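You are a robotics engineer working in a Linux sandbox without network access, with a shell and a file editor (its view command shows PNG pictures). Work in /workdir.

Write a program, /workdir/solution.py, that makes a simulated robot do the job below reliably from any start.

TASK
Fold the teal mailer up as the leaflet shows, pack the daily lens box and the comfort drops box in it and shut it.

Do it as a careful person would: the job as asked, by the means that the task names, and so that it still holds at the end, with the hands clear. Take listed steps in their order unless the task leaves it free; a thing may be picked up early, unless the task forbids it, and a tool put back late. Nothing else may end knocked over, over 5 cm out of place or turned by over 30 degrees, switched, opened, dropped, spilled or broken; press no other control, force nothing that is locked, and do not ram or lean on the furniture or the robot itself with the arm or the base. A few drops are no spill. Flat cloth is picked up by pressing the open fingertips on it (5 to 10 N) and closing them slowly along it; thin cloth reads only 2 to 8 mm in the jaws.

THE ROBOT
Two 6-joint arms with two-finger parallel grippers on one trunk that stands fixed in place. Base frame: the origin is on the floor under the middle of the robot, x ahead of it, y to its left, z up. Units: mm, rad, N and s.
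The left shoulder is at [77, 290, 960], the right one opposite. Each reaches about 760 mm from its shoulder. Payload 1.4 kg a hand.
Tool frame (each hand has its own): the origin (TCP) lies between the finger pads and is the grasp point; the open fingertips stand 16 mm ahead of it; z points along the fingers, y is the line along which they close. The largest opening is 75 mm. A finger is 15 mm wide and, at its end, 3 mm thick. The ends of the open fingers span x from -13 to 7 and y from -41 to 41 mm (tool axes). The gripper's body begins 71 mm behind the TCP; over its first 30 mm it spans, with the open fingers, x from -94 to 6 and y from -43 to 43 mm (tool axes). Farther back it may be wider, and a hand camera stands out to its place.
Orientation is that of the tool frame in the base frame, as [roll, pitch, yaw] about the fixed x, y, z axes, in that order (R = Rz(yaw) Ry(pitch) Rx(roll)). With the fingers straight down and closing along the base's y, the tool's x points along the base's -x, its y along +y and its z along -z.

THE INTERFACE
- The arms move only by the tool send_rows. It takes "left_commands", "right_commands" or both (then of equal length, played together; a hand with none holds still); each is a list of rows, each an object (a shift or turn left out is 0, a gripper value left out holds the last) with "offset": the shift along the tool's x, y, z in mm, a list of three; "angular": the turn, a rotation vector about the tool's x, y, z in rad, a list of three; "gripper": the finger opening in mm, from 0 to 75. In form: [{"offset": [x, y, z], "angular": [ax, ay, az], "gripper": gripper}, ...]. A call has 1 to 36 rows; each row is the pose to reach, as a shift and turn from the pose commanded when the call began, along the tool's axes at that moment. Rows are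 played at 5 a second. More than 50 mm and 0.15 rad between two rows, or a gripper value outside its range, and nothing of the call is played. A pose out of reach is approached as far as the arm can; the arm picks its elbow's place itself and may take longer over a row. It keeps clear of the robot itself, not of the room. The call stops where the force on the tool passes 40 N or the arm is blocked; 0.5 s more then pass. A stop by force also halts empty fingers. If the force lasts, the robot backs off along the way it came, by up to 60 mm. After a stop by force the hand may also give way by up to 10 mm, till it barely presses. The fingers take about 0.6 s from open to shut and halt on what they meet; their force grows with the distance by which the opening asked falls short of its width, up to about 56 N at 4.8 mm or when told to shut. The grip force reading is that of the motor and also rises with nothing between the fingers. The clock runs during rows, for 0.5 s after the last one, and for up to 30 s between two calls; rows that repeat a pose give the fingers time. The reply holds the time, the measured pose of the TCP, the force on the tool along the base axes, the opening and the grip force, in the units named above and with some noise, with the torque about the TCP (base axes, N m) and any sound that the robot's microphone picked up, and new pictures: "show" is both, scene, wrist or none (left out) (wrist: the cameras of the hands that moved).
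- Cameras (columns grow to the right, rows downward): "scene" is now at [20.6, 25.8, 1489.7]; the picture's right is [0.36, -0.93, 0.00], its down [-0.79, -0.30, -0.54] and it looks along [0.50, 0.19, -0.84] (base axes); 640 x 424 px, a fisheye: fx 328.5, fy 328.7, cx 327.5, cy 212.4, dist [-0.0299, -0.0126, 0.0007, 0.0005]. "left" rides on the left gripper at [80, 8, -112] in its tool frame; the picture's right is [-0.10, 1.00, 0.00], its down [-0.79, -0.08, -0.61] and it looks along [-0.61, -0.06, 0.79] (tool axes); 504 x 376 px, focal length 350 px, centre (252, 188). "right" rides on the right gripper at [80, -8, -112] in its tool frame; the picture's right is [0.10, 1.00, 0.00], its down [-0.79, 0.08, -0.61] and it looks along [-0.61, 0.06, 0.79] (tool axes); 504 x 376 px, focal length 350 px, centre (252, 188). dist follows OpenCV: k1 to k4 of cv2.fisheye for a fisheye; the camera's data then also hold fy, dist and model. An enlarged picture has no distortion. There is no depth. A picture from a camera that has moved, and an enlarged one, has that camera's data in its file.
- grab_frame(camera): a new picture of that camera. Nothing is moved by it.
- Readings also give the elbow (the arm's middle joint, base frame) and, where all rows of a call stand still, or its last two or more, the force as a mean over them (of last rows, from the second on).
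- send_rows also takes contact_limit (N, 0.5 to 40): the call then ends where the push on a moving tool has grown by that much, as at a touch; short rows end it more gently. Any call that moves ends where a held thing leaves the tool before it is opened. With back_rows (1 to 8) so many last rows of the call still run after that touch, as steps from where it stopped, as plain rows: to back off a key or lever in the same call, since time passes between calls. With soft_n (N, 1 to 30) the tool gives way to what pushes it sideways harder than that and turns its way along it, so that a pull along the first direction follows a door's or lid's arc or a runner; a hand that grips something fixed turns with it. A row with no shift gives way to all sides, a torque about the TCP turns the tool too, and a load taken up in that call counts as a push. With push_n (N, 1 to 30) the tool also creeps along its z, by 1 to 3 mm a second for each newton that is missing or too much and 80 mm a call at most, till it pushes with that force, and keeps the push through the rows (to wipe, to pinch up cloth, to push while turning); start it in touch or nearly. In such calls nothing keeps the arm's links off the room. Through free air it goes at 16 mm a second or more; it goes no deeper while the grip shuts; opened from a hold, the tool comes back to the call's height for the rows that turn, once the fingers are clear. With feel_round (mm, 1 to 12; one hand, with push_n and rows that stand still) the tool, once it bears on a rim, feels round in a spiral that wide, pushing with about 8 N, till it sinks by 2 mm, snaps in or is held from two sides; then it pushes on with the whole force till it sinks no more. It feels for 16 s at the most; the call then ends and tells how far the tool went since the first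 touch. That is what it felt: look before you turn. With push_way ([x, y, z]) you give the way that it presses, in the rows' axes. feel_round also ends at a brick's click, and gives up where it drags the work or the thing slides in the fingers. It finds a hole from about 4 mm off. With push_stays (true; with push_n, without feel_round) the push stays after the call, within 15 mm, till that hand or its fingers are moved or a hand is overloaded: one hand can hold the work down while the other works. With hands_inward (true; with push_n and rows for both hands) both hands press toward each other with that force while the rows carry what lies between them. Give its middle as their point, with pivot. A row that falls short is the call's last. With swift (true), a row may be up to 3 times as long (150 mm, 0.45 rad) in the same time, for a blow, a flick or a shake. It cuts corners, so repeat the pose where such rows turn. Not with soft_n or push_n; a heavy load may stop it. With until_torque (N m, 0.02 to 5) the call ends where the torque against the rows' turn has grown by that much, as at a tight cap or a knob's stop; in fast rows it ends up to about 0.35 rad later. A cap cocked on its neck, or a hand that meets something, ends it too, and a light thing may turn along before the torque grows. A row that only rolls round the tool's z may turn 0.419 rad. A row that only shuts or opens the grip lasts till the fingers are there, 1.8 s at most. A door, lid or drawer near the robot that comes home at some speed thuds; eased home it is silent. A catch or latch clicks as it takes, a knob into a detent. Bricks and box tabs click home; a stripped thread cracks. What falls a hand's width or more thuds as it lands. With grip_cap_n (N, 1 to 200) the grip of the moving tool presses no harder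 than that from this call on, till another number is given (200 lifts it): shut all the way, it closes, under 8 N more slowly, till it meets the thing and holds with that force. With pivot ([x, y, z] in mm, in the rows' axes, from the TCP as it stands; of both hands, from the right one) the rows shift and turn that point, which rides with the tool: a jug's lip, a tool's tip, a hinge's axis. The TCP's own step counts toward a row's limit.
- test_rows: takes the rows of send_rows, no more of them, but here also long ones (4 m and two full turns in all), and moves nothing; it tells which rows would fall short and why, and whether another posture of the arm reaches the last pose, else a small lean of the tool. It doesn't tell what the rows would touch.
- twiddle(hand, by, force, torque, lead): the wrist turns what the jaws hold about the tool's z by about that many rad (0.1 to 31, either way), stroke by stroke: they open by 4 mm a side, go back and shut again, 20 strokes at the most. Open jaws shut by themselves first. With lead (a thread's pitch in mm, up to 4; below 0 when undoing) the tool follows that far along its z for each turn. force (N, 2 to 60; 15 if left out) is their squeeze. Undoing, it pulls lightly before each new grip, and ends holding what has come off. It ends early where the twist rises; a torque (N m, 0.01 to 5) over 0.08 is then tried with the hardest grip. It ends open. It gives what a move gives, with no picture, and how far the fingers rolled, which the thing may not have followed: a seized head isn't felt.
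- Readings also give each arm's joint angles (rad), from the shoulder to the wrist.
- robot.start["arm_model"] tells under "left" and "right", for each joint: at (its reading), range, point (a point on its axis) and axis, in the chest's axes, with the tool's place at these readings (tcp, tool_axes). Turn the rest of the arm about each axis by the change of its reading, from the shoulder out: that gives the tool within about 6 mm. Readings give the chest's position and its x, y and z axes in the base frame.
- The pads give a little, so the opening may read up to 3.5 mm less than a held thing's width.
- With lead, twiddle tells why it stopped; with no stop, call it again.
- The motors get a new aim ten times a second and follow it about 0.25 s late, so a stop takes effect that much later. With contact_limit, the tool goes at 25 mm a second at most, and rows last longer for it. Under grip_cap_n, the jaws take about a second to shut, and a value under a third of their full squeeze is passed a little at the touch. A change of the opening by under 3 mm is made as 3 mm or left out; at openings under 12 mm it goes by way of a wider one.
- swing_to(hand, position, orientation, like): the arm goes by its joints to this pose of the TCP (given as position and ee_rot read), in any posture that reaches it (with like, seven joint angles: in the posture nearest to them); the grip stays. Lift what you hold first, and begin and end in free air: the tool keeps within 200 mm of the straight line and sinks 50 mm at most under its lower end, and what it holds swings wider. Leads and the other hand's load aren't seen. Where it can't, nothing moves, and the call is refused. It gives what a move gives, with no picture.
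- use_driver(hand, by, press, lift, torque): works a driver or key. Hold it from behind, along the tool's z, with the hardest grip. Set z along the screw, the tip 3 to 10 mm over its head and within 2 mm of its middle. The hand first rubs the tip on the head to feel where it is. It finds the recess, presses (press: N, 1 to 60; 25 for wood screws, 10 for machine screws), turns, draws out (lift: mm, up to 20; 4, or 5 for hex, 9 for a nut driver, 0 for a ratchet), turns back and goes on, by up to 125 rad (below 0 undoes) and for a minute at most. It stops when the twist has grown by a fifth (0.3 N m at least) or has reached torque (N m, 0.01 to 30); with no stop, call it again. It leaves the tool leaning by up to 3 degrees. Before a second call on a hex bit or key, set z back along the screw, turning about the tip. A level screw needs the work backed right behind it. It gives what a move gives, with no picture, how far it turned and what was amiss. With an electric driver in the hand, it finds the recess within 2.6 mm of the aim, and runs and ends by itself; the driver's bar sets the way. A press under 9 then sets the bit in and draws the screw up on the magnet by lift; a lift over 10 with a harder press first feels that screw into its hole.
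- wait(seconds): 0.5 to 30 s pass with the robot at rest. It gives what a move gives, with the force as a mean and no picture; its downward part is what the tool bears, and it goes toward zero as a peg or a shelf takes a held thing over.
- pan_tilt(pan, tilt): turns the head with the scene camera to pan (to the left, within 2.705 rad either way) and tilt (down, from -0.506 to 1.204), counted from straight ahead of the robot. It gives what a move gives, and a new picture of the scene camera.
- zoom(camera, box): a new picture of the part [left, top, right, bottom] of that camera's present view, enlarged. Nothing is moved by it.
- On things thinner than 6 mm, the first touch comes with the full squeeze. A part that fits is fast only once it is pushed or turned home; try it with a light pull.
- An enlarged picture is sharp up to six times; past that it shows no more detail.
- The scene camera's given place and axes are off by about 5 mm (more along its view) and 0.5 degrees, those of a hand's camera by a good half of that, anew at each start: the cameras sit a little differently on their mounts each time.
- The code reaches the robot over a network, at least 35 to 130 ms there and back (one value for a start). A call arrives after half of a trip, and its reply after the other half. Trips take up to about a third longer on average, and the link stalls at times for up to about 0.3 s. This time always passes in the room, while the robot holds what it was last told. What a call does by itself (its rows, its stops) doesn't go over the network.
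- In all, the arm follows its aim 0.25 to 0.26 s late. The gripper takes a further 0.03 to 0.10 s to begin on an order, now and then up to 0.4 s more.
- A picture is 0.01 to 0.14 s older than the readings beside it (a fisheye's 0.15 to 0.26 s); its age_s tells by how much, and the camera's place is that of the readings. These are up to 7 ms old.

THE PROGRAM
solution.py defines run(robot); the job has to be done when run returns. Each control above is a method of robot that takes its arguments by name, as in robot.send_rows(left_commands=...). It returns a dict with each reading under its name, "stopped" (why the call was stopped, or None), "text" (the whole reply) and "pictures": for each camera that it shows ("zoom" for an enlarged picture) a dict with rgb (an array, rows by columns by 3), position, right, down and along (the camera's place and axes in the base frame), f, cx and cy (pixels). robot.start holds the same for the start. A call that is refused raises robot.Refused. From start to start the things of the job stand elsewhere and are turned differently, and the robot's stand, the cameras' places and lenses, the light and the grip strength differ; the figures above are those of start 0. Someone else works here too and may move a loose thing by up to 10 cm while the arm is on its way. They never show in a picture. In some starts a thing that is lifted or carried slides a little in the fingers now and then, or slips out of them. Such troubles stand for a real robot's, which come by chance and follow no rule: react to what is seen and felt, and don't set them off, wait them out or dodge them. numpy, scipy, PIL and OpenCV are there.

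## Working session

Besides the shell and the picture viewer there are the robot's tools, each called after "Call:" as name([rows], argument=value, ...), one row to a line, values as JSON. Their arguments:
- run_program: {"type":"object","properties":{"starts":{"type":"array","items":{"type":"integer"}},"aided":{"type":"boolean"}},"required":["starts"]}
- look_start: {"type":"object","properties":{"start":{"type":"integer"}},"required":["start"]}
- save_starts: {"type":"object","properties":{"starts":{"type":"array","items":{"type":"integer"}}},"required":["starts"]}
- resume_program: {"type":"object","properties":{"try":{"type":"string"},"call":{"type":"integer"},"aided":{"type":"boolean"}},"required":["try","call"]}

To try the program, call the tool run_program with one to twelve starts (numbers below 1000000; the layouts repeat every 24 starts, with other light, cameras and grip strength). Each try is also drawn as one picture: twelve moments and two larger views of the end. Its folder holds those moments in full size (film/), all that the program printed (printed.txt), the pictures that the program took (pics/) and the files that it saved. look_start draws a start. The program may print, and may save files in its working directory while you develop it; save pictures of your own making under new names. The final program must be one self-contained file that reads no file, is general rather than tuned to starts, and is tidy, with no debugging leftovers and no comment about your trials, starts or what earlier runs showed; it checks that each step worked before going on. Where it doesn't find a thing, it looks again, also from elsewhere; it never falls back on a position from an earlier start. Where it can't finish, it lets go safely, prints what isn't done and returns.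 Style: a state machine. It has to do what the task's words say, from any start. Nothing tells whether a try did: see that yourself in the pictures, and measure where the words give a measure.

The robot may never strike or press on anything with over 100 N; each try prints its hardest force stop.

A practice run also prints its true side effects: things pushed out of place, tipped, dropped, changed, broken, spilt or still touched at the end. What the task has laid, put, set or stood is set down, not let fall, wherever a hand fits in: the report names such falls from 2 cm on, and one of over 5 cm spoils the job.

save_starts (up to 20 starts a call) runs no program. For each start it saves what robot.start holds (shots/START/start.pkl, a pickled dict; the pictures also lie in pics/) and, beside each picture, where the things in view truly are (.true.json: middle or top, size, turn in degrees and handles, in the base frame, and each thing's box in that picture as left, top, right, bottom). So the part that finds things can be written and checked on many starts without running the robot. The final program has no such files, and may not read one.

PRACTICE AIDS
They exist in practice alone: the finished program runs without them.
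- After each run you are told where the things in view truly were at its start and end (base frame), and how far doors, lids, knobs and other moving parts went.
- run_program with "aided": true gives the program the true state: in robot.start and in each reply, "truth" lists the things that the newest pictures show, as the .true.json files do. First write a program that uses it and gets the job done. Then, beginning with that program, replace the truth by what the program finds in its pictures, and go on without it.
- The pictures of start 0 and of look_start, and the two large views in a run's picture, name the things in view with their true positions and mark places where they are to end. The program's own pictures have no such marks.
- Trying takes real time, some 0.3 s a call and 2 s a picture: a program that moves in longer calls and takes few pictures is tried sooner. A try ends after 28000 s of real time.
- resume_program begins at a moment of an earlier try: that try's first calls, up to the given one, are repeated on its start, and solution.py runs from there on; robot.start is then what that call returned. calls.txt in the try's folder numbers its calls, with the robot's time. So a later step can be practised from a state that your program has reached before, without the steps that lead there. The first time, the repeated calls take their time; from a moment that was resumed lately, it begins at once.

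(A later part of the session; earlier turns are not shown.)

```bash
cd /workdir && cat src/60_job*
```

```text
# ---------------------------------------------------------------- the job

FRONT_RIM = 117.0   # from the middle of the base to the rim of the flat front wall
BENCH_X = 385.0     # how far ahead of the robot the mailer is best worked on
BENCH_SHIFT = 50.0  # and how far to either side it may be
OVERHANG = 29.0     # how far the blank stands out over the table's edge when it is tipped
LID_REACH = 80.0    # how far from its crease the lid is pushed

BENCH_TOLERANCES = (16, 20, 6)     # mm along and across, and degrees
EAR_FOLDED = 68.0   # from this angle on, the rising side wall takes an ear along
LATCHED = {'outer': 89.6, 'top': 81.0, 'inner': 98.3, 'front ear': 90.0, 'back ear': 90.0}
SPRUNG = {'outer': 50.0, 'top': 42.0, 'inner': 68.0}     # a rolled wall that is let go without its tabs in their slots

# How far a fit may shift (mm) and turn (degrees) the mailer.
ON_TABLE, TIPPED = (10, 10, 0.5, 0.7, 0.7, 5), (10, 10, 5, 1, 4, 5)

# How the left hand leans (toward, tilt, camera) while it pushes an ear to 0, 40, 80, 115 and 150 degrees.
EAR_LEANS = {'back': ([-89, -88, -55, -42, -34], [57, 58, 62, 62, 60], [153, 161, 182, 184, 178]),
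             'front': ([-76, -76, -88, -92, -94], [50, 50, 48, 48, 47], [72, 64, 72, 87, 95])}
# The same for a wing, from -30 degrees on.
WING_LEANS = ([-91, -75, -62, -43, -22, -17], [68, 72, 71, 66, 62, 62], [162, 160, 160, 160, 160, 160])
# The angles of lid and tuck, and how far from its crease the tuck is pushed, on the lid's way down.
LID_WAY = [(10, 68, 25), (26, 66, 28), (34, 68, 37), (38, 92, 37), (42, 116, 37), (46, 118, 37), (58, 118, 36), (67, 108, 30)]
# The tool in a product's frame: off its middle, so that the gripper's body stays over it.
GRASP = placing(np.array([-17.0, 0, 5]), leaning(0, 0, 180))


def of_side(angles, side):
    return {(name, side): angle for name, angle in angles.items()}


def back_way(angle):
    """Along the back wall from its crease, and square to its inner face, in the mailer's frame."""
    return X * cosd(angle) + Z * sind(angle), Z * cosd(angle) - X * sind(angle)


def front_way(angle):
    """Along the front wall from its crease, and square to its inner face, in the mailer's frame."""
    return Z * sind(angle) - X * cosd(angle), Z * cosd(angle) + X * sind(angle)


def outer_face(name, angles, u, v):
    """Where a place on a panel's outer face is in the mailer's frame at these angles, and which way is inward there."""
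    frame = Mailer(ORIGIN, angles).frames()[name]
    return frame.at(u, v, 0), frame.R[:, 2]


def tipped_back(angle):
    """The mailer's frame, in itself, when the base is tipped up about its back crease."""
    return flat(54, 0, 0).then(Pose(np.zeros(3), turn(Y, angle))).then(flat(-54, 0, 0))


def astride_side(u, z, lean):
    """The left hand with the left ears or the whole left wall between its fingers, which point down and to the back."""
    return placing(np.array([u, 85, z]), pointing([sind(lean), 0, -cosd(lean)], Y), (7, 0, 16))


def across_lid(tilt, lean=42):
    """Tool axes for the left hand closing across the lid's hinge, tilted toward the back and leaning inward."""
    return pointing([sind(tilt) * cosd(lean), -sind(lean), -cosd(tilt) * cosd(lean)], np.array([cosd(tilt), 0, sind(tilt)]))


class Job:
    """The steps of the job, and what is known of the things on the table."""

    def __init__(self, robot):
        self.rig = Rig(robot)
        self.eyes = Eyes(self.rig)
        self.hands = self.rig.hands
        self.mailer = None
        self.edge = self.bench = None   # the table's edge in front of the work, and where the mailer is best worked on
        self.clutter = []
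        self.free = []                  # the creases that have been folded and are not held by anything
        self.former = {}                # the angles that the creases last worked on had before
        self.latched = []               # the sides whose walls are held by their tabs
        self.lying = {}                 # the poses of the products on the table
        self.packed = []
        self.carried = None             # the hand that holds a product, and the way back to where it was
        self.tuck_set = False           # whether the tuck has been bent since the lid was last lifted by it
        self.lid_down = False           # whether the lid has been swung down
        self.lid_home = False           # and whether it was felt to go all the way

    # ------------------------------------------------------------ looking

    def expect(self, angles):
        """Notes where some creases will come to rest if the work on them goes well."""
        self.former.update({name: self.mailer.angles[name] for name in angles if name not in self.former})
        self.free += [name for name in angles if name not in self.free]
        self.mailer = self.mailer.folded(angles)

    def lock(self, angles):
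        """Notes that some creases are held at these angles."""
        self.mailer = self.mailer.folded(angles)
        self.free = [name for name in self.free if name not in angles]
        self.former = {name: angle for name, angle in self.former.items() if name not in angles}

    def sightings(self, leeway):
        """Fits of the mailer, first where and as it should be, then as it was before, then anywhere on the table."""
        guesses = [self.mailer]
        if self.former:
            guesses += [self.mailer.folded({name: angle + share * (self.mailer.angles[name] - angle)
                                            for name, angle in self.former.items()}) for share in (0, 0.5)]
        spans = {}
        for name in sorted(self.free, key=list(PANELS).index):
            angles = [guess.angles[name] for guess in guesses]
            spans[name] = (min(angles) - 21, max(angles) + 21)
        picture = self.eyes.from_head(np.vstack([guess.corners() for guess in guesses]), 35)
        for guess in guesses:
            yield fit(guess, picture, spans, leeway)
        overview = self.eyes.overview()
        for guess in guesses:
            guess = locate(guess, overview, 160, steps(-60, 60, 5))
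            yield fit(guess, self.eyes.from_head(guess.corners(), 35), spans, leeway)

    def sight(self, leeway=ON_TABLE):
        """The mailer as the head sees it."""
        best, best_share = None, 0.0
        for seen, share in self.sightings(leeway):
            if share > best_share:
                best, best_share = seen, share
            if share > 0.72:
                break
        if best_share < 0.55:
            raise Trouble('the mailer cannot be made out')
        return best

    def look(self, leeway=ON_TABLE):
        seen = self.sight(leeway)
        self.mailer, self.former = Mailer(levelled(seen.pose), seen.angles), {}

    def confirm(self):
        """Makes sure, just before a hand touches it, that the mailer is still where it was."""
        seen = self.sight()
        distance, angle = levelled(seen.pose).gap(self.mailer.pose)
        if distance > 6 or angle > 0.05:
            self.mailer = Mailer(levelled(seen.pose), self.mailer.angles)
            raise Trouble('the mailer has been moved')

    def look_at_lid(self):
        """Measures the angles of lid and tuck from the side, as they do not show well from above."""
        for hand in sorted(self.hands.values(), key=lambda hand: hand.side * self.mailer.pose.p[1]):
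            with suppress(Trouble):
                self.look()
            self.travel(hand, self.placed(viewing(np.array([-15, 0, 85]), leaning(-90, 32, 90), 360), hand.side), 0)
            self.rig.go({hand: [hand.aim]}, hold=1)
            seen, share = fit_lid(self.mailer, self.eyes.from_hand(hand, masked=True))
            self.park(hand)
            if share > 0.6:
                self.lock({name: seen.angles[name] for name in ('lid', 'tuck')})
                return
        raise Trouble('the lid cannot be made out')

    def find(self, product):
        """Looks for a product on the table: from the head where it last lay and all over, then from the hands."""
        def pictures():
            if product in self.lying:
                yield self.eyes.from_head(self.lying[product].p, 130)
            yield self.eyes.overview()
            for side in self.hands:
                yield self.eyes.from_head([(250, 100 * side, TABLE), (600, 600 * side, TABLE)], 20)
            for hand in self.hands.values():
                yield self.eyes.from_hand(hand)
            for hand, y in every(self.hands.values(), (400, 120)):
                self.travel(hand, placing(np.array([350, y, TABLE + 190]), leaning(0, 15, 180)).mirrored(hand.side))
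                yield self.eyes.from_hand(hand)

        for picture in pictures():
            pose = find_product(product, picture)
            if pose is not None:
                self.lying[product] = pose
                return pose
        raise Trouble(f'the {product.name} is not to be seen')

    def take_stock(self):
        """With the hands out of the way, finds the mailer and the products that are yet to be packed."""
        self.park()
        if self.lid_down:
            self.look_at_lid()
        self.look()
        for product in PRODUCTS[len(self.packed):]:
            if product is PRODUCTS[len(self.packed)] and len(self.latched) == 2 and self.lies_inside(product):
                self.packed.append(product)
                self.lying.pop(product, None)
                return
            self.find(product)

    def find_blank(self):
        """Searches the table for the flat blank: straight ahead, then with the head turned to either side."""
        for pan in (0, 20, -20):
            self.eyes.turn_head(pan)
            in_sight = Mailer(on_table(450 * cosd(pan), 450 * sind(pan), 0))
            self.mailer = locate(in_sight, self.eyes.overview(), 200, steps(-90, 90, 5))
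            with suppress(Trouble):
                return self.sight((20, 20, 8, 0.7, 0.7, 10))
        raise Trouble('the blank is not to be seen')

    def survey(self):
        """Finds the blank, calibrates hands and cameras on it, and finds the table's edge and what lies about."""
        rig, eyes = self.rig, self.eyes
        self.mailer, self.clutter = None, [(on_table(550, 0, 0), [300, 700, 60])]
        for hand in self.hands.values():
            rig.anchor(hand)
        self.park()
        seen = self.find_blank()
        eyes.level(seen.pose)
        self.mailer, bearings = Mailer(levelled(seen.pose)), []
        behind_blank = (on_table(self.mailer.corners()[:, 0].max() + 60, 0, 0), [50, 700, 300])
        self.clutter.append(behind_blank)
        for hand in self.hands.values():
            for pose in calibration_views(hand, self.mailer.pose):
                self.travel(hand, pose, 0)
                rig.go({hand: [hand.aim]}, hold=1)
                bearings.append(eyes.bearing(hand, self.mailer.pose))
            self.park(hand)
            self.confirm()
        eyes.calibrate([bearing for bearing in bearings if bearing])
        for hand in self.hands.values():
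            hand.forget()
            rig.anchor(hand)
        self.look()
        self.clutter = [*find_clutter(eyes.overview()), behind_blank]
        edge = find_edge(eyes.from_head([(220, -260, TABLE), (340, 260, TABLE)], 20))
        if edge is None:
            raise Trouble('the table\'s edge is not to be seen')
        self.edge = edge.shifted(edge.R[:, 1] * (np.clip(self.mailer.pose.p[1], -BENCH_SHIFT, BENCH_SHIFT) - edge.p[1]))
        self.bench = on_table(max(BENCH_X, self.edge.p[0] + 85), self.edge.p[1], 0)

    # ------------------------------------------------------------ moves that many steps share

    def placed(self, pose, side=1):
        """A pose given in the mailer's frame for its left half, taken to that side in the room."""
        return self.mailer.pose.then(pose.mirrored(side))

    def on_side(self, way, side):
        return Way(self.placed(way.pose, side), way.grip, self.way(way.push * [1, side, 1]))

    def way(self, *direction):
        return self.mailer.pose.R @ np.ravel(direction)

    def roomier_side(self, poses):
        """The side whose hand is freer, of its joints' limits and of the clutter, in the poses that a function gives for it."""
        def freedom(hand, pose):
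            eased = hand.relieved(pose)
            if hand.margin(eased) < JOINT_ROOM / 2:
                return -100
            room = room_round(hand.balls(eased, 75), self.clutter)
            return min(room, 35) + 30 * min(hand.margin(eased), 0.3) - 60 * pose.gap(eased)[1]
        return max(self.hands, key=lambda side: min(freedom(self.hands[side], pose) for pose in poses(side)))

    def travel(self, hand, pose, grip=None):
        """Takes a hand to a pose, round all that is known to be on the table."""
        products = [(pose.shifted(Z * product.size[2] / 2), np.divide(product.size, 2)) for product, pose in self.lying.items()]
        self.rig.travel(hand, pose, self.clutter + products + (self.mailer.blocks() if self.mailer else []), grip)

    def park(self, *hands):
        for hand in hands or self.hands.values():
            if hand.aim.pose.gap(PARKED.mirrored(hand.side))[0] > 10:
                self.travel(hand, PARKED.mirrored(hand.side))
                self.rig.anchor(hand)

    def hover(self, hand, pose, grip, height=22):
        """Brings a hand straight over a pose."""
        self.travel(hand, pose.shifted(Z * height), grip)

    def press(self, poses, newtons):
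        """Sets hovering hands {hand: pose} down and presses."""
        self.rig.go({hand: [Way(pose.shifted(Z * 5))] for hand, pose in poses.items()}, pace=12)
        self.rig.settle(*poses, tolerance=1.5)
        self.rig.go({hand: [Way(pose), Way(pose, push=-Z * newtons / 2), Way(pose, push=-Z * newtons)]
                     for hand, pose in poses.items()}, pace=4, hold=1)

    def lift(self, *hands, by=Z * 22):
        self.rig.go({hand: [Way(hand.aim.pose), Way(hand.aim.pose.shifted(by))] for hand in hands}, pace=15)

    def hold_down(self, hand, pose, grip, newtons):
        self.hover(hand, pose, grip)
        self.confirm()
        self.press({hand: pose}, newtons)

    def pinch(self, hand):
        self.rig.settle(hand)
        self.rig.set_grip(hand, 0)
        self.note('pinched')
        self.check_pinch(hand)

    def check_pinch(self, hand):
        if hand.width < 0.8:
            raise Trouble('there is no card between the fingers')

    def back_off(self):
        """Puts down what is carried, lets go, and draws both hands straight back from wherever they are."""
        rig = self.rig
        for hand in self.hands.values():
            hand.aim = Way(hand.pose())
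        if self.carried:
            (hand, way_back), self.carried = self.carried, None
            rig.follow({hand: [Way(pose.shifted(Z * 45 * (pose.p[2] > TABLE + 60))) for pose in way_back]}, pace=15)
        for hand in sorted(self.hands.values(), key=Hand.gripping):
            pose = hand.pose()
            if pose.gap(PARKED.mirrored(hand.side))[0] < 30:
< truncated lines 301-410 >
..._lid(side, angle)) for angle in steps(start, 147, 5)]})
        self.note('over')
        self.expect({'back': 81})
        rig.wait(12)
        rig.go({worker: [Way(self.behind_lid(side, angle)) for angle in steps(147, 68, 5)]})
        rig.move(worker, worker.aim.pose.shifted(self.way(10, 100 * side, 30)))
        self.lift(holder)

    # ------------------------------------------------------------ front wall

    def astride_front(self, side, angle, tip=0.0):
        """The hand of that side with the front wall between its fingers, while the base is tipped back by some degrees."""
        frame = Mailer(tipped_back(tip), {'front': angle}).frames()['front']
        return self.placed(frame.then(placing(np.array([-80, 42, CARD / 2]), pointing([cosd(32), -sind(32), 0], Z))), side)

    def on_back_of_blank(self, side, angle):
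        """The hand of that side with its fingertips on the lid, which lies in line with the back wall."""
        along, inward = back_way(angle)
        return self.placed(touching([54, 45, CARD / 2] + 86 * along + inward * CARD / 2, leaning(-50, 35, 120), -inward), side)

    def raise_front_wall(self):
        """Presses the lid down, which lifts the front wall; then takes that and bends it up against the table."""
        side, tip = (-1 if self.mailer.pose.p[1] > 0 else 1), self.mailer.angles['back']
        rig, worker, helper = self.rig, self.hands[side], self.hands[-side]
        self.park(worker)
        self.hover(helper, self.on_back_of_blank(-side, tip), 0)
        self.confirm()
        rig.go({helper: [Way(self.on_back_of_blank(-side, angle)) for angle in steps(tip, 6, 6)]}, pace=10)
        self.press({helper: self.on_back_of_blank(-side, 0)}, 6)
        self.note('tipped')
        astride = self.astride_front(side, 0, tip)
        blocks = Mailer(self.mailer.pose.then(tipped_back(tip)), self.mailer.angles).blocks()
        rig.travel(worker, astride.shifted(self.way(front_way(tip)[0] * 55)), self.clutter + blocks, 50)
        rig.move(worker, astride, pace=15)
        self.pinch(worker)
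        self.lift(helper, by=self.way(0, -60 * side, 120))
        self.expect({'front': 48})
        rig.go({worker: [Way(self.astride_front(side, 92 * share, tip * (1 - share)), push=-Z * 6 * share)
                         for share in steps(0, 1, 0.08)]}, hold=8)
        self.note('bent')
        rig.ease(worker, [Way(self.astride_front(side, angle)) for angle in steps(88, 58, 6)])
        rig.set_grip(worker, 40)
        self.lift(worker, by=self.way(front_way(65)[0] * 55))

    def outside_front(self, side, angle, push=0.0):
        """The hand of that side astride the front wall, its near finger against the wall's outer face."""
        tilt, lean, grip, depth = (np.interp(angle, [30, 60, 90, 120, 145], row) for row in (
            [30, 28, 20, 15, 10], [25, 30, 34, 36, 36], [75, 75, 50, 30, 30], [18, 18, 14, 10, 9]))
        along, inward = front_way(angle)
        down = X * sind(tilt) - Z * cosd(tilt)
        axes = pointing(down * cosd(lean) - Y * sind(lean), cross(down, Y))
        rim = [-54, 22, CARD / 2] + 62 * along - inward * CARD / 2
        tip = rim + depth * (down if angle < 90 - tilt else -along)
        return self.on_side(Way(placing(tip, axes, (7, -grip / 2, 16)), grip, inward * push), side)

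    def crease_front_wall(self):
        """Hooks the raised front wall and folds it far over, so that it springs back to about upright."""
        first = self.mailer.angles['front'] - 10
        side = 1 if self.mailer.pose.p[1] > 0 else -1
        rig, worker, holder = self.rig, self.hands[side], self.hands[-side]
        self.park(worker)
        self.hold_down(holder, self.placed(touching(np.array([17, 36, CARD]), leaning(-110, 39, 75), -Z), -side), 0, 25)
        hooked = self.outside_front(side, first).pose
        beside = hooked.shifted(self.way(-12, 0, 2))
        self.hover(worker, beside, 75, 35)
        rig.go({worker: [Way(beside), Way(hooked)]}, pace=8)
        self.note('hooked')
        self.expect({'front': 90, ('front ear', 1): -9, ('front ear', -1): -9})
        rig.go({holder: [holder.aim._replace(push=self.way(-3, 0, -25))],
                worker: [self.outside_front(side, angle, min((angle - first) / 5, 4)) for angle in steps(first, first + 25, 5)]})
        rig.strive(worker, [self.outside_front(side, angle, 5) for angle in steps(first + 30, 140, 5)], 13)
        rig.strive(worker, [self.outside_front(side, angle)._replace(push=self.way(2, 0, -9)) for angle in steps(143, 150, 3)], 18)
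        self.note('over')
        rig.wait(8)
        rig.ease(worker, [self.outside_front(side, angle) for angle in steps(150, 140, 4)])
        rig.go({worker: [self.outside_front(side, angle) for angle in steps(135, 75, 5)]})
        self.lift(worker, by=self.way(-10, 10 * side, 45))
        self.lift(holder, by=self.way(0, -25 * side, 25))

    # ------------------------------------------------------------ ears

    def behind_ear(self, wall, side, angle, push=0.0):
        """The hand of that side with its fingertips against the outer face of an ear, low down."""
        axes, ear = leaning(*(np.interp(angle, [0, 40, 80, 115, 150], row) for row in EAR_LEANS[wall])), (wall + ' ear', 1)
        if wall == 'back':      # this wall gives way to the push, which lifts the ear's lower edge toward the fingertips
            end, slope = 1, min(self.mailer.angles['back'], 67) + np.interp(angle, [30, 80, 115, 150], [13, 0, 0, 11])
        else:
            end, slope = -1, 87
        spot, inward = outer_face(ear, {ear: max(angle, 0), wall: slope}, 69.5 * end + 1.5, 119)
        spot = spot + min(angle, 0) * np.array([-0.75 * end, 0, 0]) - Y * np.interp(angle, [-25, 0], [10, 0])
        return self.on_side(Way(touching(spot, axes, inward), 0, inward * push), side)

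    def pinch_front(self, hand):
        """Takes the upright front wall from above."""
        astride = self.astride_front(hand.side, min(self.mailer.angles['front'], 88))
        self.travel(hand, astride.shifted(Z * 58), 36)
        self.confirm()
        self.rig.move(hand, astride.shifted(Z * 2), pace=15)
        self.pinch(hand)

    def bear_down(self, hand):
        """Sets the pinched mailer down with its front wall upright, and presses it on the table."""
        upright = self.astride_front(hand.side, 87)
        self.check_pinch(hand)
        self.rig.go({hand: [Way(upright.shifted(Z * 3)), *(Way(upright, push=-Z * newtons) for newtons in (0, 10, 20))]}, pace=12)
        self.check_pinch(hand)

    def hold_front(self, hand):
        self.pinch_front(hand)
        self.bear_down(hand)
        self.look()

    def let_go_front(self, hand):
        self.rig.go({hand: [Way(hand.aim.pose)]})
        self.rig.set_grip(hand, 30)
        self.lift(hand, by=Z * 58)

    def crease_ears(self, side):
        """Folds both ears of a side far in, so that they spring back to about square."""
        rig, worker, holder = self.rig, self.hands[side], self.hands[-side]
        self.hold_front(holder)
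        for wall in ('back', 'front'):
            if self.mailer.angles[wall + ' ear', side] > EAR_FOLDED:
                continue
            first = min(self.mailer.angles[wall + ' ear', side], 0) - 25
            start = self.behind_ear(wall, side, first).pose
            self.travel(worker, start.shifted(self.way(0, 25 * side, 12)), 0)
            rig.move(worker, start, pace=15)
            self.expect({(wall + ' ear', side): 85})
            rig.go({worker: [self.behind_ear(wall, side, angle, np.clip(angle / 10, 0, 1.5)) for angle in steps(first, 20, 8)]})
            rig.strive(worker, [self.behind_ear(wall, side, angle, 2) for angle in steps(28, 152, 8)], 7, stride=3)
            self.note('over')
            rig.wait(6)
            rig.ease(worker, [self.behind_ear(wall, side, angle) for angle in steps(150, 60, 8)])
            self.lift(worker, by=self.way(-8, 25 * side, 25))
        self.let_go_front(holder)

    # ------------------------------------------------------------ side walls

    def astride_back_ear(self, side, angle):
        """The hand of that side with the back ear alone between its fingers, while the back wall is at this angle."""
        return self.placed(tipped_back(90 - angle).then(astride_side(29, 25, 45)), side)

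    def hold_back_ear(self, hand):
        """Takes a back ear and draws it down on the base, which sets the back wall upright."""
        rig, side, first = self.rig, hand.side, self.mailer.angles['back']
        astride = self.astride_back_ear(side, first)
        self.travel(hand, astride.shifted(-60 * astride.R[:, 2]), 36)
        rig.move(hand, astride, pace=15)
        self.pinch(hand)
        self.expect({'back': 90})
        rig.go({hand: [Way(self.astride_back_ear(side, first + share * (91 - first)), push=-Z * 10 * share)
                       for share in steps(0, 1, 0.2)]})
        rig.move(hand, hand.aim.pose, push=-Z * 16, hold=1)

    def let_go_back_ear(self, hand):
        self.rig.go({hand: [Way(hand.aim.pose)]})
        self.rig.set_grip(hand, 24)
        self.lift(hand, by=self.way(-40, 0, 55))

    def rolling_side(self, side, fold, push=0.0):
        """The hand of that side on a side wall whose three creases are folded by so many degrees in all."""
        inward_lean, forward_lean, u = (np.interp(fold, [20, 50, 90, 120, 200, 250], row) for row in (
            [58, 52, 22, 0, 0, 0], [0, 0, 20, 35, 35, 43], [-30, -30, -22, -14, -12, 12]))
        axes = pointing([np.tan(np.radians(forward_lean)), -np.tan(np.radians(inward_lean)), -1], Y)
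        over = max(fold - 90, 0)
        top = min(0.8 * over, 88)
        angles = {('outer', 1): min(fold, 90), ('top', 1): top, ('inner', 1): over - top}
        ramp = 103 - inward_lean
        if fold < ramp:
            rim, inward = outer_face(('inner', 1), angles, u, 218)
            spot = rim - 22 * (Y * cosd(ramp) + Z * sind(ramp))
        else:
            spot, inward = outer_face(('inner', 1), angles, u, np.interp(fold, [50, 100, 150, 195, 245], [196, 196, 180, 180, 203]))
        grip = np.interp(fold, [115, 165], [0, 44]) if fold < 180 else np.interp(fold, [180, 225, 270], [106, 96, 93]) - spot[1]
        tip = (np.interp(fold, [90, 150], [1.5, 7]), -grip / 2 - np.interp(fold, [150, 210], [2.5, 0]), 16)
        return self.on_side(Way(placing(spot, axes, tip), grip, inward * push), side)

    def round_side(self, side, angle):
        """The hand of that side wide open round a curled side wall, one finger against its outer face."""
        spot, inward = outer_face(('outer', 1), {('outer', 1): angle}, -14, 138)
        axes = pointing([np.interp(angle, [35, 90], [0.3, 0.6]), np.interp(angle, [35, 90], [-1.2, -0.55]), -1], Y)
        return self.on_side(Way(placing(spot, axes, (7, 37.5, 16)), 75, 2 * inward), side)

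    def raise_flat_side(self, side):
        """Lifts the mailer to get a fingertip under a flat side wall, sets it down, and raises and curls the wall."""
        rig, worker, holder = self.rig, self.hands[side], self.hands[-side]
        under = self.rolling_side(side, 20).pose
        outside = under.shifted(self.way(0, 40 * side, 8))
        self.pinch_front(holder)
        self.hover(worker, outside, 0)
        raised = holder.aim.pose.shifted(Z * 50) if self.latched else self.astride_front(-side, 72).shifted(Z * 85)
        rig.go({holder: [Way(holder.aim.pose), Way(raised)]}, pace=15)
        self.check_pinch(holder)
        rig.go({worker: [Way(outside), Way(under)]}, pace=12)
        self.note('under')
        self.bear_down(holder)
        self.look()
        self.expect(of_side(SPRUNG, side))
        rig.strive(worker, [self.rolling_side(side, fold, 2) for fold in steps(20, 90, 5)], 6, stride=4)
        self.note('90')
        rig.strive(worker, [self.rolling_side(side, fold, 5) for fold in steps(96, 180, 7)], 14)
        self.note('180')
        return 187

    def raise_curled_side(self, side):
        """Pushes a side wall that has sprung back upright again, and gets a fingertip on its inner half."""
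        rig, worker = self.rig, self.hands[side]
        self.hold_front(self.hands[-side])
        first = self.mailer.angles['outer', side] - 10
        start = self.round_side(side, first).pose
        self.travel(worker, start.shifted(-45 * start.R[:, 2]), 75)
        rig.move(worker, start, pace=12)
        self.note('round')
        rig.strive(worker, [self.round_side(side, angle) for angle in steps(first, 90, 5)], 6, stride=4)
        self.note('90')
        rig.go({worker: [self.rolling_side(side, 195)]}, pace=6)
        self.note('195')
        return 200

    def seat_tabs(self, hand):
        """Squeezes a rolled wall until its tabs are over their slots, then leans the gripper's body on its top."""
        def astride(*place):
            return self.placed(astride_side(*place), hand.side)

        rig, tabs = self.rig, 2 * len(self.latched) + 2
        for z in (14, 12, 10):
            rig.move(hand, astride(16, z, 43), 30, pace=4)
            rig.set_grip(hand, 0)
            rig.wait(1)
            self.note('shut')
            if hand.width < 11:
                break
        rig.set_grip(hand, 0, newtons=10)
        rig.go({hand: [Way(astride(18, 17, 47)), Way(astride(21, 21, 52))]}, pace=2, hold=1)
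        for z in steps(20, 8, 1.2):
            if rig.clicks >= tabs or hand.force[2] > 31 or not rig.follow({hand: [Way(astride(21, z, 52), push=-Z * 8)]}, hold=2):
                break
        self.note('pressed')
        rig.move(hand, astride(21, 20, 52))
        rig.set_grip(hand, 30)
        return rig.clicks >= tabs

    def roll_side_wall(self, side):
        """Raises a side wall, rolls its inner half over the ears and squeezes its tabs into their slots."""
        rig, worker, holder, angles = self.rig, self.hands[side], self.hands[-side], self.mailer.angles
        begun = self.raise_curled_side(side) if angles['top', side] + angles['inner', side] > 45 else self.raise_flat_side(side)
        let_go = self.let_go_front if self.latched else self.let_go_back_ear
        if not self.latched:
            self.expect({('outer', side): 90, ('top', side): 65, ('inner', side): begun - 160})
            self.let_go_front(holder)
            self.look()
            self.hold_back_ear(holder)
            self.note('held')
            self.look()
            self.expect(of_side(SPRUNG, side))
        rig.strive(worker, [self.rolling_side(side, fold)._replace(push=-Z * 6) for fold in steps(begun, 215, 7)], 14)
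        self.note('215')
        rig.ease(worker, [self.rolling_side(side, fold) for fold in steps(222, 250, 7)])
        self.note('250')
        if self.seat_tabs(worker):
            self.latched.append(side)
            self.lock(of_side(LATCHED, side))
        self.lift(worker, by=self.way(-45, 0, 65))
        let_go(holder)
        if len(self.latched) == 2:
            self.lock({'front': 90, 'back': 91})
```

```bash
cd /workdir && sed -n 296,412p src/60_job.py
```

```text
            (hand, way_back), self.carried = self.carried, None
            rig.follow({hand: [Way(pose.shifted(Z * 45 * (pose.p[2] > TABLE + 60))) for pose in way_back]}, pace=15)
        for hand in sorted(self.hands.values(), key=Hand.gripping):
            pose = hand.pose()
            if pose.gap(PARKED.mirrored(hand.side))[0] < 30:
                continue
            rig.follow({hand: [Way(pose)]})
            if hand.gripping():
                rig.set_grip(hand, min(hand.width + 16, 75))
            for by in (20 * Z - 70 * pose.R[:, 2], 45 * Z - 35 * pose.R[:, 2], 70 * Z):
                if all(rig.can_reach(hand, pose.shifted(by * share)) for share in (0.35, 0.7, 1)):
                    with suppress(Trouble):
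                        rig.follow({hand: [Way(pose.shifted(by))]}, pace=12)
                        break

    # ------------------------------------------------------------ placing the blank

    def near(self, goal, along, across, skew):
        """Whether the mailer is within so many mm and degrees of a pose."""
        off = goal.inverted().then(self.mailer.pose)
        return (np.abs([*off.p[:2], yaw_of(off)]) < (along, across, skew)).all()

    def drag(self, goal, *tolerances):
        """Slides the blank to a pose with a fingertip on each side wall, as upright as the arms' reach allows."""
        if self.near(goal, *tolerances):
            return
        aim, beyond = self.mailer.pose, np.zeros(3)
        choices = [touching(np.array([u, 120, CARD]), leaning(0, tilt, 180), -Z)
                   for u, tilt in ((0, 0), (-10, 15), (-25, 25), (-35, 40))]
        spots = {hand: max((choice.mirrored(side) for choice in choices),
                           key=lambda spot: min(0.3, *(hand.margin(pose.then(spot)) for pose in (aim, goal))))
                 for side, hand in self.hands.items()}
        pulls = {hand: capped(goal.at(spot.at(TIP)) - aim.at(spot.at(TIP)), 2.6) - Z * 8 for hand, spot in spots.items()}
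        for hand, spot in spots.items():
            self.hover(hand, aim.then(spot), 0)
        self.confirm()
        self.press({hand: aim.then(spot) for hand, spot in spots.items()}, 8)
        for _ in range(7):
            last, aim = aim, goal.then(flat(*beyond))
            self.mailer = Mailer(goal, self.mailer.angles)
            self.rig.go({hand: [Way(last.toward(aim, share).then(spot), push=pulls[hand]) for share in (0.25, 0.5, 0.75, 1)]
                         for hand, spot in spots.items()}, pace=8, hold=1)
            self.look()
            if self.near(goal, *np.multiply(tolerances, 0.6)):
                break
            short = self.mailer.pose.inverted().then(goal)
            beyond = np.clip(beyond + [*short.p[:2], yaw_of(short)], (-35, -35, -12), (35, 35, 12))
        self.lift(*spots)
        self.look()
        if not self.near(goal, *tolerances):
            raise Trouble('the blank would not slide into place')

    def bring_to_bench(self):
        """Slides the mailer to where both hands reach all round it, by its front wall if that is up."""
        if self.mailer.angles['front'] < 60:
            self.drag(self.bench, *BENCH_TOLERANCES)
            return
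        hand = self.hands[1 if self.mailer.pose.p[1] > 0 else -1]
        self.pinch_front(hand)
        self.mailer = Mailer(self.bench, self.mailer.angles)
        self.bear_down(hand)
        self.let_go_front(hand)

    # ------------------------------------------------------------ back wall

    def under_lid(self, side, angle):
        """The hand of that side with its lower finger under the lid, which lies in line with the back wall."""
        along, inward = back_way(angle)
        axes, grip = pointing([0.18, -1, -0.3], -inward), np.interp(angle, [45, 105], [75, 30])
        return self.on_side(Way(placing([54, 54, CARD / 2] + 120 * along - inward * CARD / 2, axes, (7, grip / 2, 16)), grip), side)

    def raise_back_wall(self):
        """Tips the blank over the table's edge to get a finger under the lid, then swings lid and back wall up."""
        self.drag(self.edge.shifted(self.edge.R[:, 0] * (FRONT_RIM - OVERHANG)), 5, 18, 3)
        side = self.roomier_side(lambda side: [self.under_lid(side, 7).pose.shifted(self.way(-18, 100 * side, 6))])
        rig, worker, helper = self.rig, self.hands[side], self.hands[-side]
        tipper = self.placed(touching(np.array([-109, 25, CARD]), leaning(-140, 27, 105), -Z), -side)
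        under = self.under_lid(side, 7).pose
        outside = under.shifted(self.way(-18, 100 * side, 6))
        self.park(worker)
        self.hover(helper, tipper, 0)
        self.hover(worker, outside, 75, 30)
        self.confirm()
        rig.move(helper, tipper.shifted(Z * 4), pace=10)
        rig.settle(helper)
        rig.move(helper, tipper.shifted(-Z * 4), push=-Z * 3, pace=2, hold=1)
        self.note('tipped')
        rig.go({worker: [Way(outside), Way(under)]}, pace=20)
        self.lift(helper, by=Z * 28)
        self.look(TIPPED)
        hold = self.placed(touching(np.array([-15, 30, CARD]), leaning(-32, 37, 105), -Z), -side)
        self.hover(helper, hold, 0)
        self.press({helper: hold}, 15)
        self.expect({'back': 48})
        rig.go({worker: [self.under_lid(side, angle) for angle in steps(7, 105, 5)]}, hold=3)
        self.note('rolled')
        rig.go({worker: [self.under_lid(side, angle) for angle in steps(105, 36, 5)]})
        rig.move(worker, worker.aim.pose.shifted(self.way(-18, 110 * side, 25)))
        self.lift(helper, by=self.way(-15, 0, 20))

    def behind_lid(self, side, angle):
        """The hand of that side with its fingertips against the outer face of the lid."""
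        along, inward = back_way(angle)
        spot = [54, 55, CARD / 2] + np.interp(angle, [45, 100], [115, 145]) * along - inward * CARD / 2
        return self.placed(touching(spot, leaning(-88, 62, -178), inward), side)

    def crease_back_wall(self):
        """Folds the back wall far over, so that it springs back to about upright."""
        start = self.mailer.angles['back'] - 18
        side = self.roomier_side(lambda side: [self.behind_lid(side, start).shifted(self.way(0, 100 * side, 22))])
        rig, worker, holder = self.rig, self.hands[side], self.hands[-side]
        self.hold_down(holder, self.placed(placing(np.array([0, 185, CARD]), leaning(-100, 29, -100)), -side), 75, 16)
        self.travel(worker, self.behind_lid(side, start).shifted(self.way(0, 100 * side, 22)), 0)
        rig.move(worker, self.behind_lid(side, start), pace=25)
        rig.go({worker: [Way(self.behind_lid(side, angle)) for angle in steps(start, 147, 5)]})
        self.note('over')
        self.expect({'back': 81})
```

```bash
cd /workdir && cat src/30_rig.py src/20_blank.py
```

```text
# ---------------------------------------------------------------- moving the hands

ROW_SHIFT, ROW_TURN, ROWS_A_CALL = 45.0, 0.14, 36
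PARKED = placing(np.array([270.0, 460.0, 935.0]), leaning(0, 0, 200))
TRUNK = [(ORIGIN.shifted([40, 0, 830]), [121, 405, 30]), *((ORIGIN.shifted([60, y, 890]), [55, 65, 30]) for y in (300, -300))]

HARDEST_HOLD = 32.0     # a hand that holds the work down eases off above this reading, well short of a stop by force
NO_PUSH = np.zeros(3)

# A place on a hand's way: the tool's true pose, the opening, and the force that the fingertips are to exert there.
Way = namedtuple('Way', 'pose grip push', defaults=(None, NO_PUSH))


class Hand:
    """One arm: what it reads, what it was told, and how far both are from where it truly is."""

    def __init__(self, name, side):
        self.name, self.side = name, side
        self.offsets = np.zeros(6)      # true joint angles less the readings, without the sag
        self.mount = None               # the pose of the hand's camera in the tool's frame
        self.trim = np.zeros(6)         # what has to be added to the joints' aims where the hand is now
        self.slack = np.zeros(6)        # the way, -1 to 1, in which each joint's friction was last taken up
        self.reading = self.command = self.aim = self.grip = self.width = self.force = None

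    def read(self, reply):
        self.reading = Pose(np.array(reply[self.name + '_position'], float),
                            Rotation.from_euler('xyz', reply[self.name + '_ee_rot']).as_matrix())
        self.width = reply[self.name + '_width']
        self.force = np.array(reply[self.name + '_contact_force'], float)

    def joints(self, pose):
        return inverse(self.side, pose)

    def margin(self, pose):
        """How far the joints and their readings are from their limits in a pose."""
        q = self.joints(pose) - [0 * self.offsets, self.offsets]
        return np.minimum(q - JOINT_LOW, JOINT_HIGH - q).min()

    def relieved(self, pose):
        """The pose, swung about the fingertips by as little as keeps the joints well off their limits."""
        if self.margin(pose) >= JOINT_ROOM:
            return pose
        swung = {angle: placing(pose.at(TIP), turn(Z, angle) @ pose.R) for angle in range(-20, 21)}
        return swung[max(swung, key=lambda angle: min(self.margin(swung[angle]), JOINT_ROOM) - 0.005 * abs(angle))]

    def reaching(self, pose):
        """The relieved pose, which has to be within reach."""
        pose = self.relieved(pose)
        if self.margin(pose) < 0:
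            raise Trouble(f'a pose is out of the {self.name} arm\'s reach')
        return pose

    def balls(self, pose, grip):
        return arm_balls(self.side, self.joints(pose), grip)

    def torques(self, q, push):
        """What the joints bear while the fingertips exert a force."""
        return joint_torques(q, [(6, right_arm(q)[1].at(TIP), push * [1, -self.side, 1])])

    def pose(self):
        """Where the tool truly is."""
        q = self.joints(self.reading)
        flex = 0 if self.aim is None else GEAR_SAG * self.torques(q, self.aim.push)
        return forward(self.side, q + self.offsets + sag(q) + flex)

    def gripping(self):
        return self.width > self.grip + 1

    def lag(self):
        """From where the fingertips are to where they should be."""
        return self.aim.pose.at(TIP) - self.pose().at(TIP)

    def compliance(self):
        """The fingertips' give in mm per N."""
        q = self.joints(self.aim.pose)
        levers = np.array([self.torques(q, way) for way in (X, Y, Z)])
        return 1000 * levers * (1 / STIFFNESS - GEAR_SAG) @ levers.T

    def wanted(self, way):
        """The joint aims that would hold the tool at this place on its way, but for friction."""
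        q = self.joints(way.pose)
        return q - self.offsets - sag(q) + self.torques(q, way.push) * (1 / STIFFNESS - GEAR_SAG)

    def order(self, way):
        """The pose to command so that the tool truly comes to this place on its way."""
        wanted = self.wanted(way)
        self.slack = np.clip(self.slack + (wanted - self.wanted(self.aim)) / FRICTION_LAG, -1, 1)
        self.aim = way
        return forward(self.side, wanted + self.trim + self.slack * FRICTION_LAG)

    def forget(self):
        """Take the hand's aim to be where it is, as after a stop."""
        self.aim = None
        self.command, self.aim, self.trim, self.slack = self.reading, Way(self.pose()), np.zeros(6), np.zeros(6)


def given_pose(data):
    """The pose of a camera as its data tell it."""
    axes = Rotation.from_matrix(np.column_stack([data['right'], data['down'], data['along']])).as_matrix()
    return Pose(np.array(data['position'], float), axes)


def rows_between(a, b, pace):
    distance, angle = a.gap(b)
    return max(1, int(np.ceil(max(distance / pace, angle / ROW_TURN))))


class Rig:
    """Moves the hands in true coordinates."""

    def __init__(self, robot):
        self.robot = robot
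        self.left, self.right = Hand('left', 1), Hand('right', -1)
        self.hands = {1: self.left, -1: self.right}
        self.clicks = 0     # how many tabs have been heard to click home
        self.take(robot.start)
        for hand in self.hands.values():
            hand.forget()
            hand.grip = min(hand.width, 75)
            hand.mount = hand.reading.inverted().then(given_pose(robot.start['pictures'][hand.name]))

    def take(self, reply):
        self.reply = reply
        self.clicks += sum(line.count('click') for line in reply['text'].splitlines() if line.startswith('heard'))
        for hand in self.hands.values():
            hand.read(reply)
        return reply

    def play(self, rows, **options):
        """Sends rows {hand: [(commanded pose, opening), ...]}. Returns False if they were stopped."""
        for first in range(0, len(next(iter(rows.values()))), ROWS_A_CALL):
            call = {}
            for hand, poses in rows.items():
                call[hand.name + '_commands'] = [
                    {'offset': hand.command.local(pose.p).tolist(), 'gripper': float(grip),
                     'angular': rotation_vector(hand.command.R.T @ pose.R).tolist()}
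                    for pose, grip in poses[first:first + ROWS_A_CALL]]
            verdict = self.robot.test_rows(**call)['text']
            if 'fall short' in verdict:
                for hand in rows:
                    hand.aim = Way(hand.pose())
                raise Trouble('a move would fall short: ' + verdict[:300])
            reply = self.take(self.robot.send_rows(**call, **options))
            for hand, poses in rows.items():
                hand.command, hand.grip = poses[first:first + ROWS_A_CALL][-1]
            if reply['stopped']:
                for hand in self.hands.values():
                    hand.forget()
                return False
        return True

    def follow(self, paths, pace=ROW_SHIFT, hold=0, **options):
        """Takes hands along {hand: [Way, ...]} in step, at most pace mm a row, then holds for some rows."""
        paths = {hand: [way._replace(pose=hand.reaching(way.pose)) for way in path] for hand, path in paths.items()}
        rows = {hand: [(hand.command, hand.grip)] for hand in paths}
        for i in range(max(map(len, paths.values()))):
            ways = {hand: path[min(i, len(path) - 1)] for hand, path in paths.items()}
            starts = {hand: hand.aim for hand in paths}
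            count = max(rows_between(starts[hand].pose, way.pose, pace) for hand, way in ways.items())
            for share in np.arange(1, count + 1) / count:
                orders = {hand: hand.order(blend(starts[hand], way, share)) for hand, way in ways.items()}
                parts = max(rows_between(rows[hand][-1][0], order, ROW_SHIFT + 4) for hand, order in orders.items())
                for hand, order in orders.items():
                    last, grip = rows[hand][-1]
                    grip = grip if ways[hand].grip is None else ways[hand].grip
                    rows[hand] += [(last.toward(order, (k + 1) / parts), grip) for k in range(parts)]
        return self.play({hand: poses[1:] + poses[-1:] * hold for hand, poses in rows.items()}, **options)

    def go(self, paths, **options):
        """As follow, but carries on where card only slid between the fingers or a hand that holds the work down was jolted."""
        resting = {hand: hand.aim for hand in self.hands.values() if hand not in paths}
        renewed = {hand: aim._replace(push=aim.push + Z * (hand.force[2] - HARDEST_HOLD + 3))
                   for hand, aim in resting.items() if hand.force[2] > HARDEST_HOLD}
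        for _ in range(6):
            if self.follow({**{hand: [aim] for hand, aim in renewed.items()}, **paths}, **options):
                return
            stopped = self.reply['stopped']
            jolted = [hand for hand, aim in resting.items() if aim.push[2] < -8 and f'({hand.name} hand): the force' in stopped]
            if not jolted and 'left the tool' not in stopped:
                break
            resting = renewed = {hand: aim._replace(push=aim.push * (0.7 if hand in jolted else 1))
                                 for hand, aim in {**resting, **renewed}.items()}
            paths = {hand: remainder(path, hand.aim.pose) for hand, path in paths.items()}
        raise Trouble('a move was stopped: ' + self.reply['stopped'])

    def move(self, hand, pose, grip=None, push=NO_PUSH, **options):
        self.go({hand: [Way(pose, grip, push)]}, **options)

    def strive(self, hand, path, limit, stride=2, helper=None):
        """Takes a hand along a path against a load, pushing the harder the more it lags, up to a limit in N.

        The other hand does the same along the helper path, if there is one.
        """
        paths = {hand: path} if helper is None else {hand: path, self.hands[-hand.side]: helper}
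        extras = {hand: np.zeros(3) for hand in paths}
        for first in range(0, len(path) + 2 * stride, stride):
            if first >= len(path) and all(np.linalg.norm(hand.lag()) < 1.5 for hand in paths):
                break
            legs = {hand: ways[min(first, len(path) - 1):first + stride] for hand, ways in paths.items()}
            self.go({hand: [way._replace(push=capped(way.push + extras[hand], limit)) for way in ways]
                     for hand, ways in legs.items()})
            extras = {hand: hand.aim.push - ways[-1].push + 0.7 * np.linalg.solve(hand.compliance() + 0.8 * np.eye(3), hand.lag())
                      for hand, ways in legs.items()}

    def ease(self, hand, path, **options):
        """Takes a hand along a path while its push fades away."""
        shares = np.clip(np.linspace(1, -0.4, len(path)), 0, 1)
        self.go({hand: [way._replace(push=hand.aim.push * share) for way, share in zip(path, shares)]}, **options)

    def set_grip(self, hand, grip, newtons=200):
        self.go({hand: [hand.aim._replace(grip=grip)]}, hold=2, grip_cap_n=newtons)

    def settle(self, *hands, tolerance=0.8):
        """Takes out what the soft joints leave between the aim of free hands and their readings."""
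        for _ in range(3):
            off = [hand for hand in hands if np.linalg.norm(hand.lag()) > tolerance]
            if not off:
                return
            for hand in off:
                error = hand.joints(hand.aim.pose) - hand.joints(hand.pose())
                slack = np.clip(hand.slack + 2 * error / FRICTION_LAG * (error * hand.slack < 0), -1, 1)
                hand.trim, hand.slack = np.clip(hand.trim + 0.8 * error, -0.03, 0.03), slack
            self.go({hand: [hand.aim] for hand in off}, hold=1)

    def anchor(self, hand):
        """Commands the present aim of a free hand outright, so that the rows that follow start from a known pose."""
        hand.trim = np.zeros(6)
        order = hand.order(hand.aim)
        self.take(self.robot.swing_to(
            hand=hand.name, position=order.p.tolist(), orientation=Rotation.from_matrix(order.R).as_euler('xyz').tolist(),
            like=np.insert(hand.joints(order), 2, 0.0).tolist()))
        hand.command = order

    def wait(self, seconds):
        self.take(self.robot.wait(seconds=seconds))

    def can_reach(self, hand, pose):
        pose = hand.relieved(pose)
        return hand.margin(pose) > JOINT_ROOM / 2 and room_round(hand.balls(pose, hand.grip), TRUNK) > 10

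    def clearance(self, hand, blocks, grip):
        """A function that gives the room round the arm at given joint angles."""
        other = self.hands[-hand.side]
        other_centres, other_radii = other.balls(other.aim.pose, other.grip)
        blocks = stacked(blocks + TRUNK)

        def room(q):
            centres, radii = arm_balls(hand.side, q, grip)
            apart = np.linalg.norm(centres[:, None] - other_centres, axis=2) - other_radii
            return (np.minimum.reduce([distances(blocks, centres), apart.min(1), centres[:, 2] - TABLE]) - radii).min()
        return room

    def travel(self, hand, pose, blocks, grip=None):
        """Takes a hand to a pose by its joints, on a way that keeps clear of the blocks and the other arm."""
        grip = hand.grip if grip is None else grip
        route = plan_route(hand, hand.joints(hand.aim.pose), hand.joints(hand.reaching(pose)), self.clearance(hand, blocks, grip))
        if abs(grip - hand.grip) > 1 and grip < hand.grip:
            self.set_grip(hand, grip)
        hand.trim = np.zeros(6)
        self.go({hand: [Way(forward(hand.side, q), grip) for q in route]})


def stacked(blocks):
    """The middles, axes and half sizes of blocks, as arrays."""
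    return [np.array(column) for column in zip(*((*pose, half) for pose, half in blocks))]


def distances(blocks, points):
    """How far each point is from the nearest of some stacked blocks."""
    middles, axes, halves = blocks
    return np.linalg.norm(np.maximum(np.abs((points - middles[:, None]) @ axes) - halves[:, None], 0), axis=2).min(0)


def room_round(balls, blocks):
    centres, radii = balls
    return (distances(stacked(blocks), centres) - radii).min()


def capped(vector, limit):
    return vector * limit / max(np.linalg.norm(vector), limit)


def remainder(path, pose):
    """What is left of a path from its nearest place to a pose."""
    return path[np.argmin([np.dot(pose.gap(way.pose), [1, 100]) for way in path]):]


def blend(a, b, share):
    return Way(a.pose.toward(b.pose, share), b.grip, a.push + share * (b.push - a.push))


def joint_steps(side, a, b, shift, angle):
    """Joint angles from a (left out) to b, so close that the tool moves by no more than shift and angle between them."""
    poses = [forward(side, a + (b - a) * share) for share in np.linspace(0, 1, 5)]
    strides = np.max([p.gap(q) for p, q in pairs(poses)], axis=0) / [shift, angle]
    count = max(1, int(np.ceil(4 * strides.max())))
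    return [a + (b - a) * (k + 1) / count for k in range(count)]


def plan_route(hand, start, goal, room, margin=22.0):
    """Joint angles from start to goal, straight or by way of one or two postures, that leave room round the arm."""
    side = hand.side
    ends = [(forward(side, q), min(room(q), margin) - 2) for q in (start, goal)]

    def free(a, b):
        postures = joint_steps(side, a, b, 12, 0.07)
        for q in postures[len(postures) // 2::-4] + postures[::-1]:
            pose = forward(side, q)
            needed = min(near + 0.15 * np.dot(pose.gap(end), [1, 100]) for end, near in ends)
            if room(q) < min(margin, needed):
                return False
        return True

    def vias():
        yield []
        random = np.random.default_rng(0)
        for spread in np.repeat(np.linspace(0.3, 1.6, 14), 30):
            posts = []
            for share in ([random.uniform(0.1, 0.9)] if random.random() < 0.5 else [0.1, 0.9]):
                pose = forward(side, start + share * (goal - start))
                shift = (random.normal(size=3) * 60 + [0, 40 * side, 70]) * spread
                posts.append(Pose(pose.p + shift, rotation(random.normal(size=3) * 0.2 * spread) @ pose.R))
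            if all(hand.margin(post) > JOINT_ROOM and room(hand.joints(post)) > margin for post in posts):
                yield [hand.joints(post) for post in posts]

    for posts in vias():
        legs = list(pairs([start, *posts, goal]))
        if all(free(a, b) for a, b in legs):
            return [q for a, b in legs for q in joint_steps(side, a, b, ROW_SHIFT - 6, ROW_TURN - 0.025)]
    raise Trouble('no free way for the arm')


# ---------------------------------------------------------------- the mailer

CARD = 3.0
Panel = namedtuple('Panel', 'parent pivot axis outline')


def arc(u, v, radius, start, end):
    return [(u + radius * cosd(a), v + radius * sind(a)) for a in np.linspace(start, end, 6)]


def oblong(u0, u1, v0, v1):
    return [(u0, v0), (u1, v0), (u1, v1), (u0, v1)]


def die_cut():
    """The panels of the flat blank, parents first. A crease's angle grows as its panel folds up."""
    tuck = [(219.5, -72.5), *arc(257.5, -52.5, 20, -90, 0), *arc(257.5, 52.5, 20, 0, 90), (219.5, 72.5)]
    front = [(-54, -85), (-54, 85), (-117, 85), *arc(-117, 0, 11, 90, -90), (-117, -85)]
    ear = np.array([(57.2, 85), (114.8, 85), (112.6, 110), (98.4, 135), (60.5, 135), (57.2, 131)])
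    inner = [(-51.3, 158.4), (51.3, 158.4), (47.8, 219.3), (-47.8, 219.3)]
    wing = [(120, 76.5), (214, 76.5), (195.8, 131.1), (162.8, 131.1), (142, 116), (131, 106), (125, 97), (122, 88)]
    panels = {'base': (None, (0, 0), Z, oblong(-54, 54, -88, 88)),
              'front': ('base', (-54, 0), Y, front),
              'back': ('base', (54, 0), -Y, oblong(54, 117.5, -85, 85)),
              'lid': ('back', (117.5, 0), -Y, oblong(117.5, 219.5, -76.5, 76.5)),
              'tuck': ('lid', (219.5, 0), -Y, tuck)}
    for side in (1, -1):
        for name, parent, v, outline in (('front ear', 'front', 85, ear * [-1, 1]), ('back ear', 'back', 85, ear),
                                         ('outer', 'base', 88, oblong(-55, 55, 88, 151.4)),
                                         ('top', ('outer', side), 151.4, oblong(-51, 51, 151.4, 158.4)),
                                         ('inner', ('top', side), 158.4, inner), ('wing', 'lid', 76.5, wing)):
            panels[name, side] = (parent, (0, side * v), side * X, np.array(outline) * [1, side])
    return {name: Panel(parent, np.array([*pivot, CARD / 2]), axis, np.array(outline, float))
            for name, (parent, pivot, axis, outline) in panels.items()}


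PANELS = die_cut()


class Mailer:
    """Where the mailer is and how far each crease is folded."""

    def __init__(self, pose, angles=None):
        self.pose = pose
        self.angles = {name: 0.0 for name in PANELS if name != 'base'}
        self.angles.update(angles or {})

    def folded(self, angles):
        return Mailer(self.pose, {**self.angles, **angles})

    def nudged(self, change, creases=()):
        """The mailer shifted (mm), turned about its origin (degrees) and with some creases folded further."""
        pose = Pose(self.pose.p + change[:3], rotation(np.radians(change[3:6])) @ self.pose.R)
        return Mailer(pose, {**self.angles, **{name: self.angles[name] + by for name, by in zip(creases, change[6:])}})

    def frames(self):
        """For each panel, the pose that takes places on the flat blank to where they are now."""
        frames = {'base': self.pose}
        for name, angle in self.angles.items():
            panel = PANELS[name]
            axes = turn(panel.axis, angle)
            frames[name] = frames[panel.parent].then(Pose(panel.pivot - axes @ panel.pivot, axes))
        return frames

    def corners(self):
        return np.vstack([frame.map(np.insert(PANELS[name].outline, 2, 0, axis=1)) for name, frame in self.frames().items()])

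    def blocks(self):
        """The panels as blocks: the pose of the middle and the half sizes."""
        blocks = []
        for name, frame in self.frames().items():
            low, high = PANELS[name].outline.min(0), PANELS[name].outline.max(0)
            blocks.append((Pose(frame.at(*(low + high) / 2, CARD / 2), frame.R), [*(high - low) / 2, CARD / 2]))
        return blocks
```

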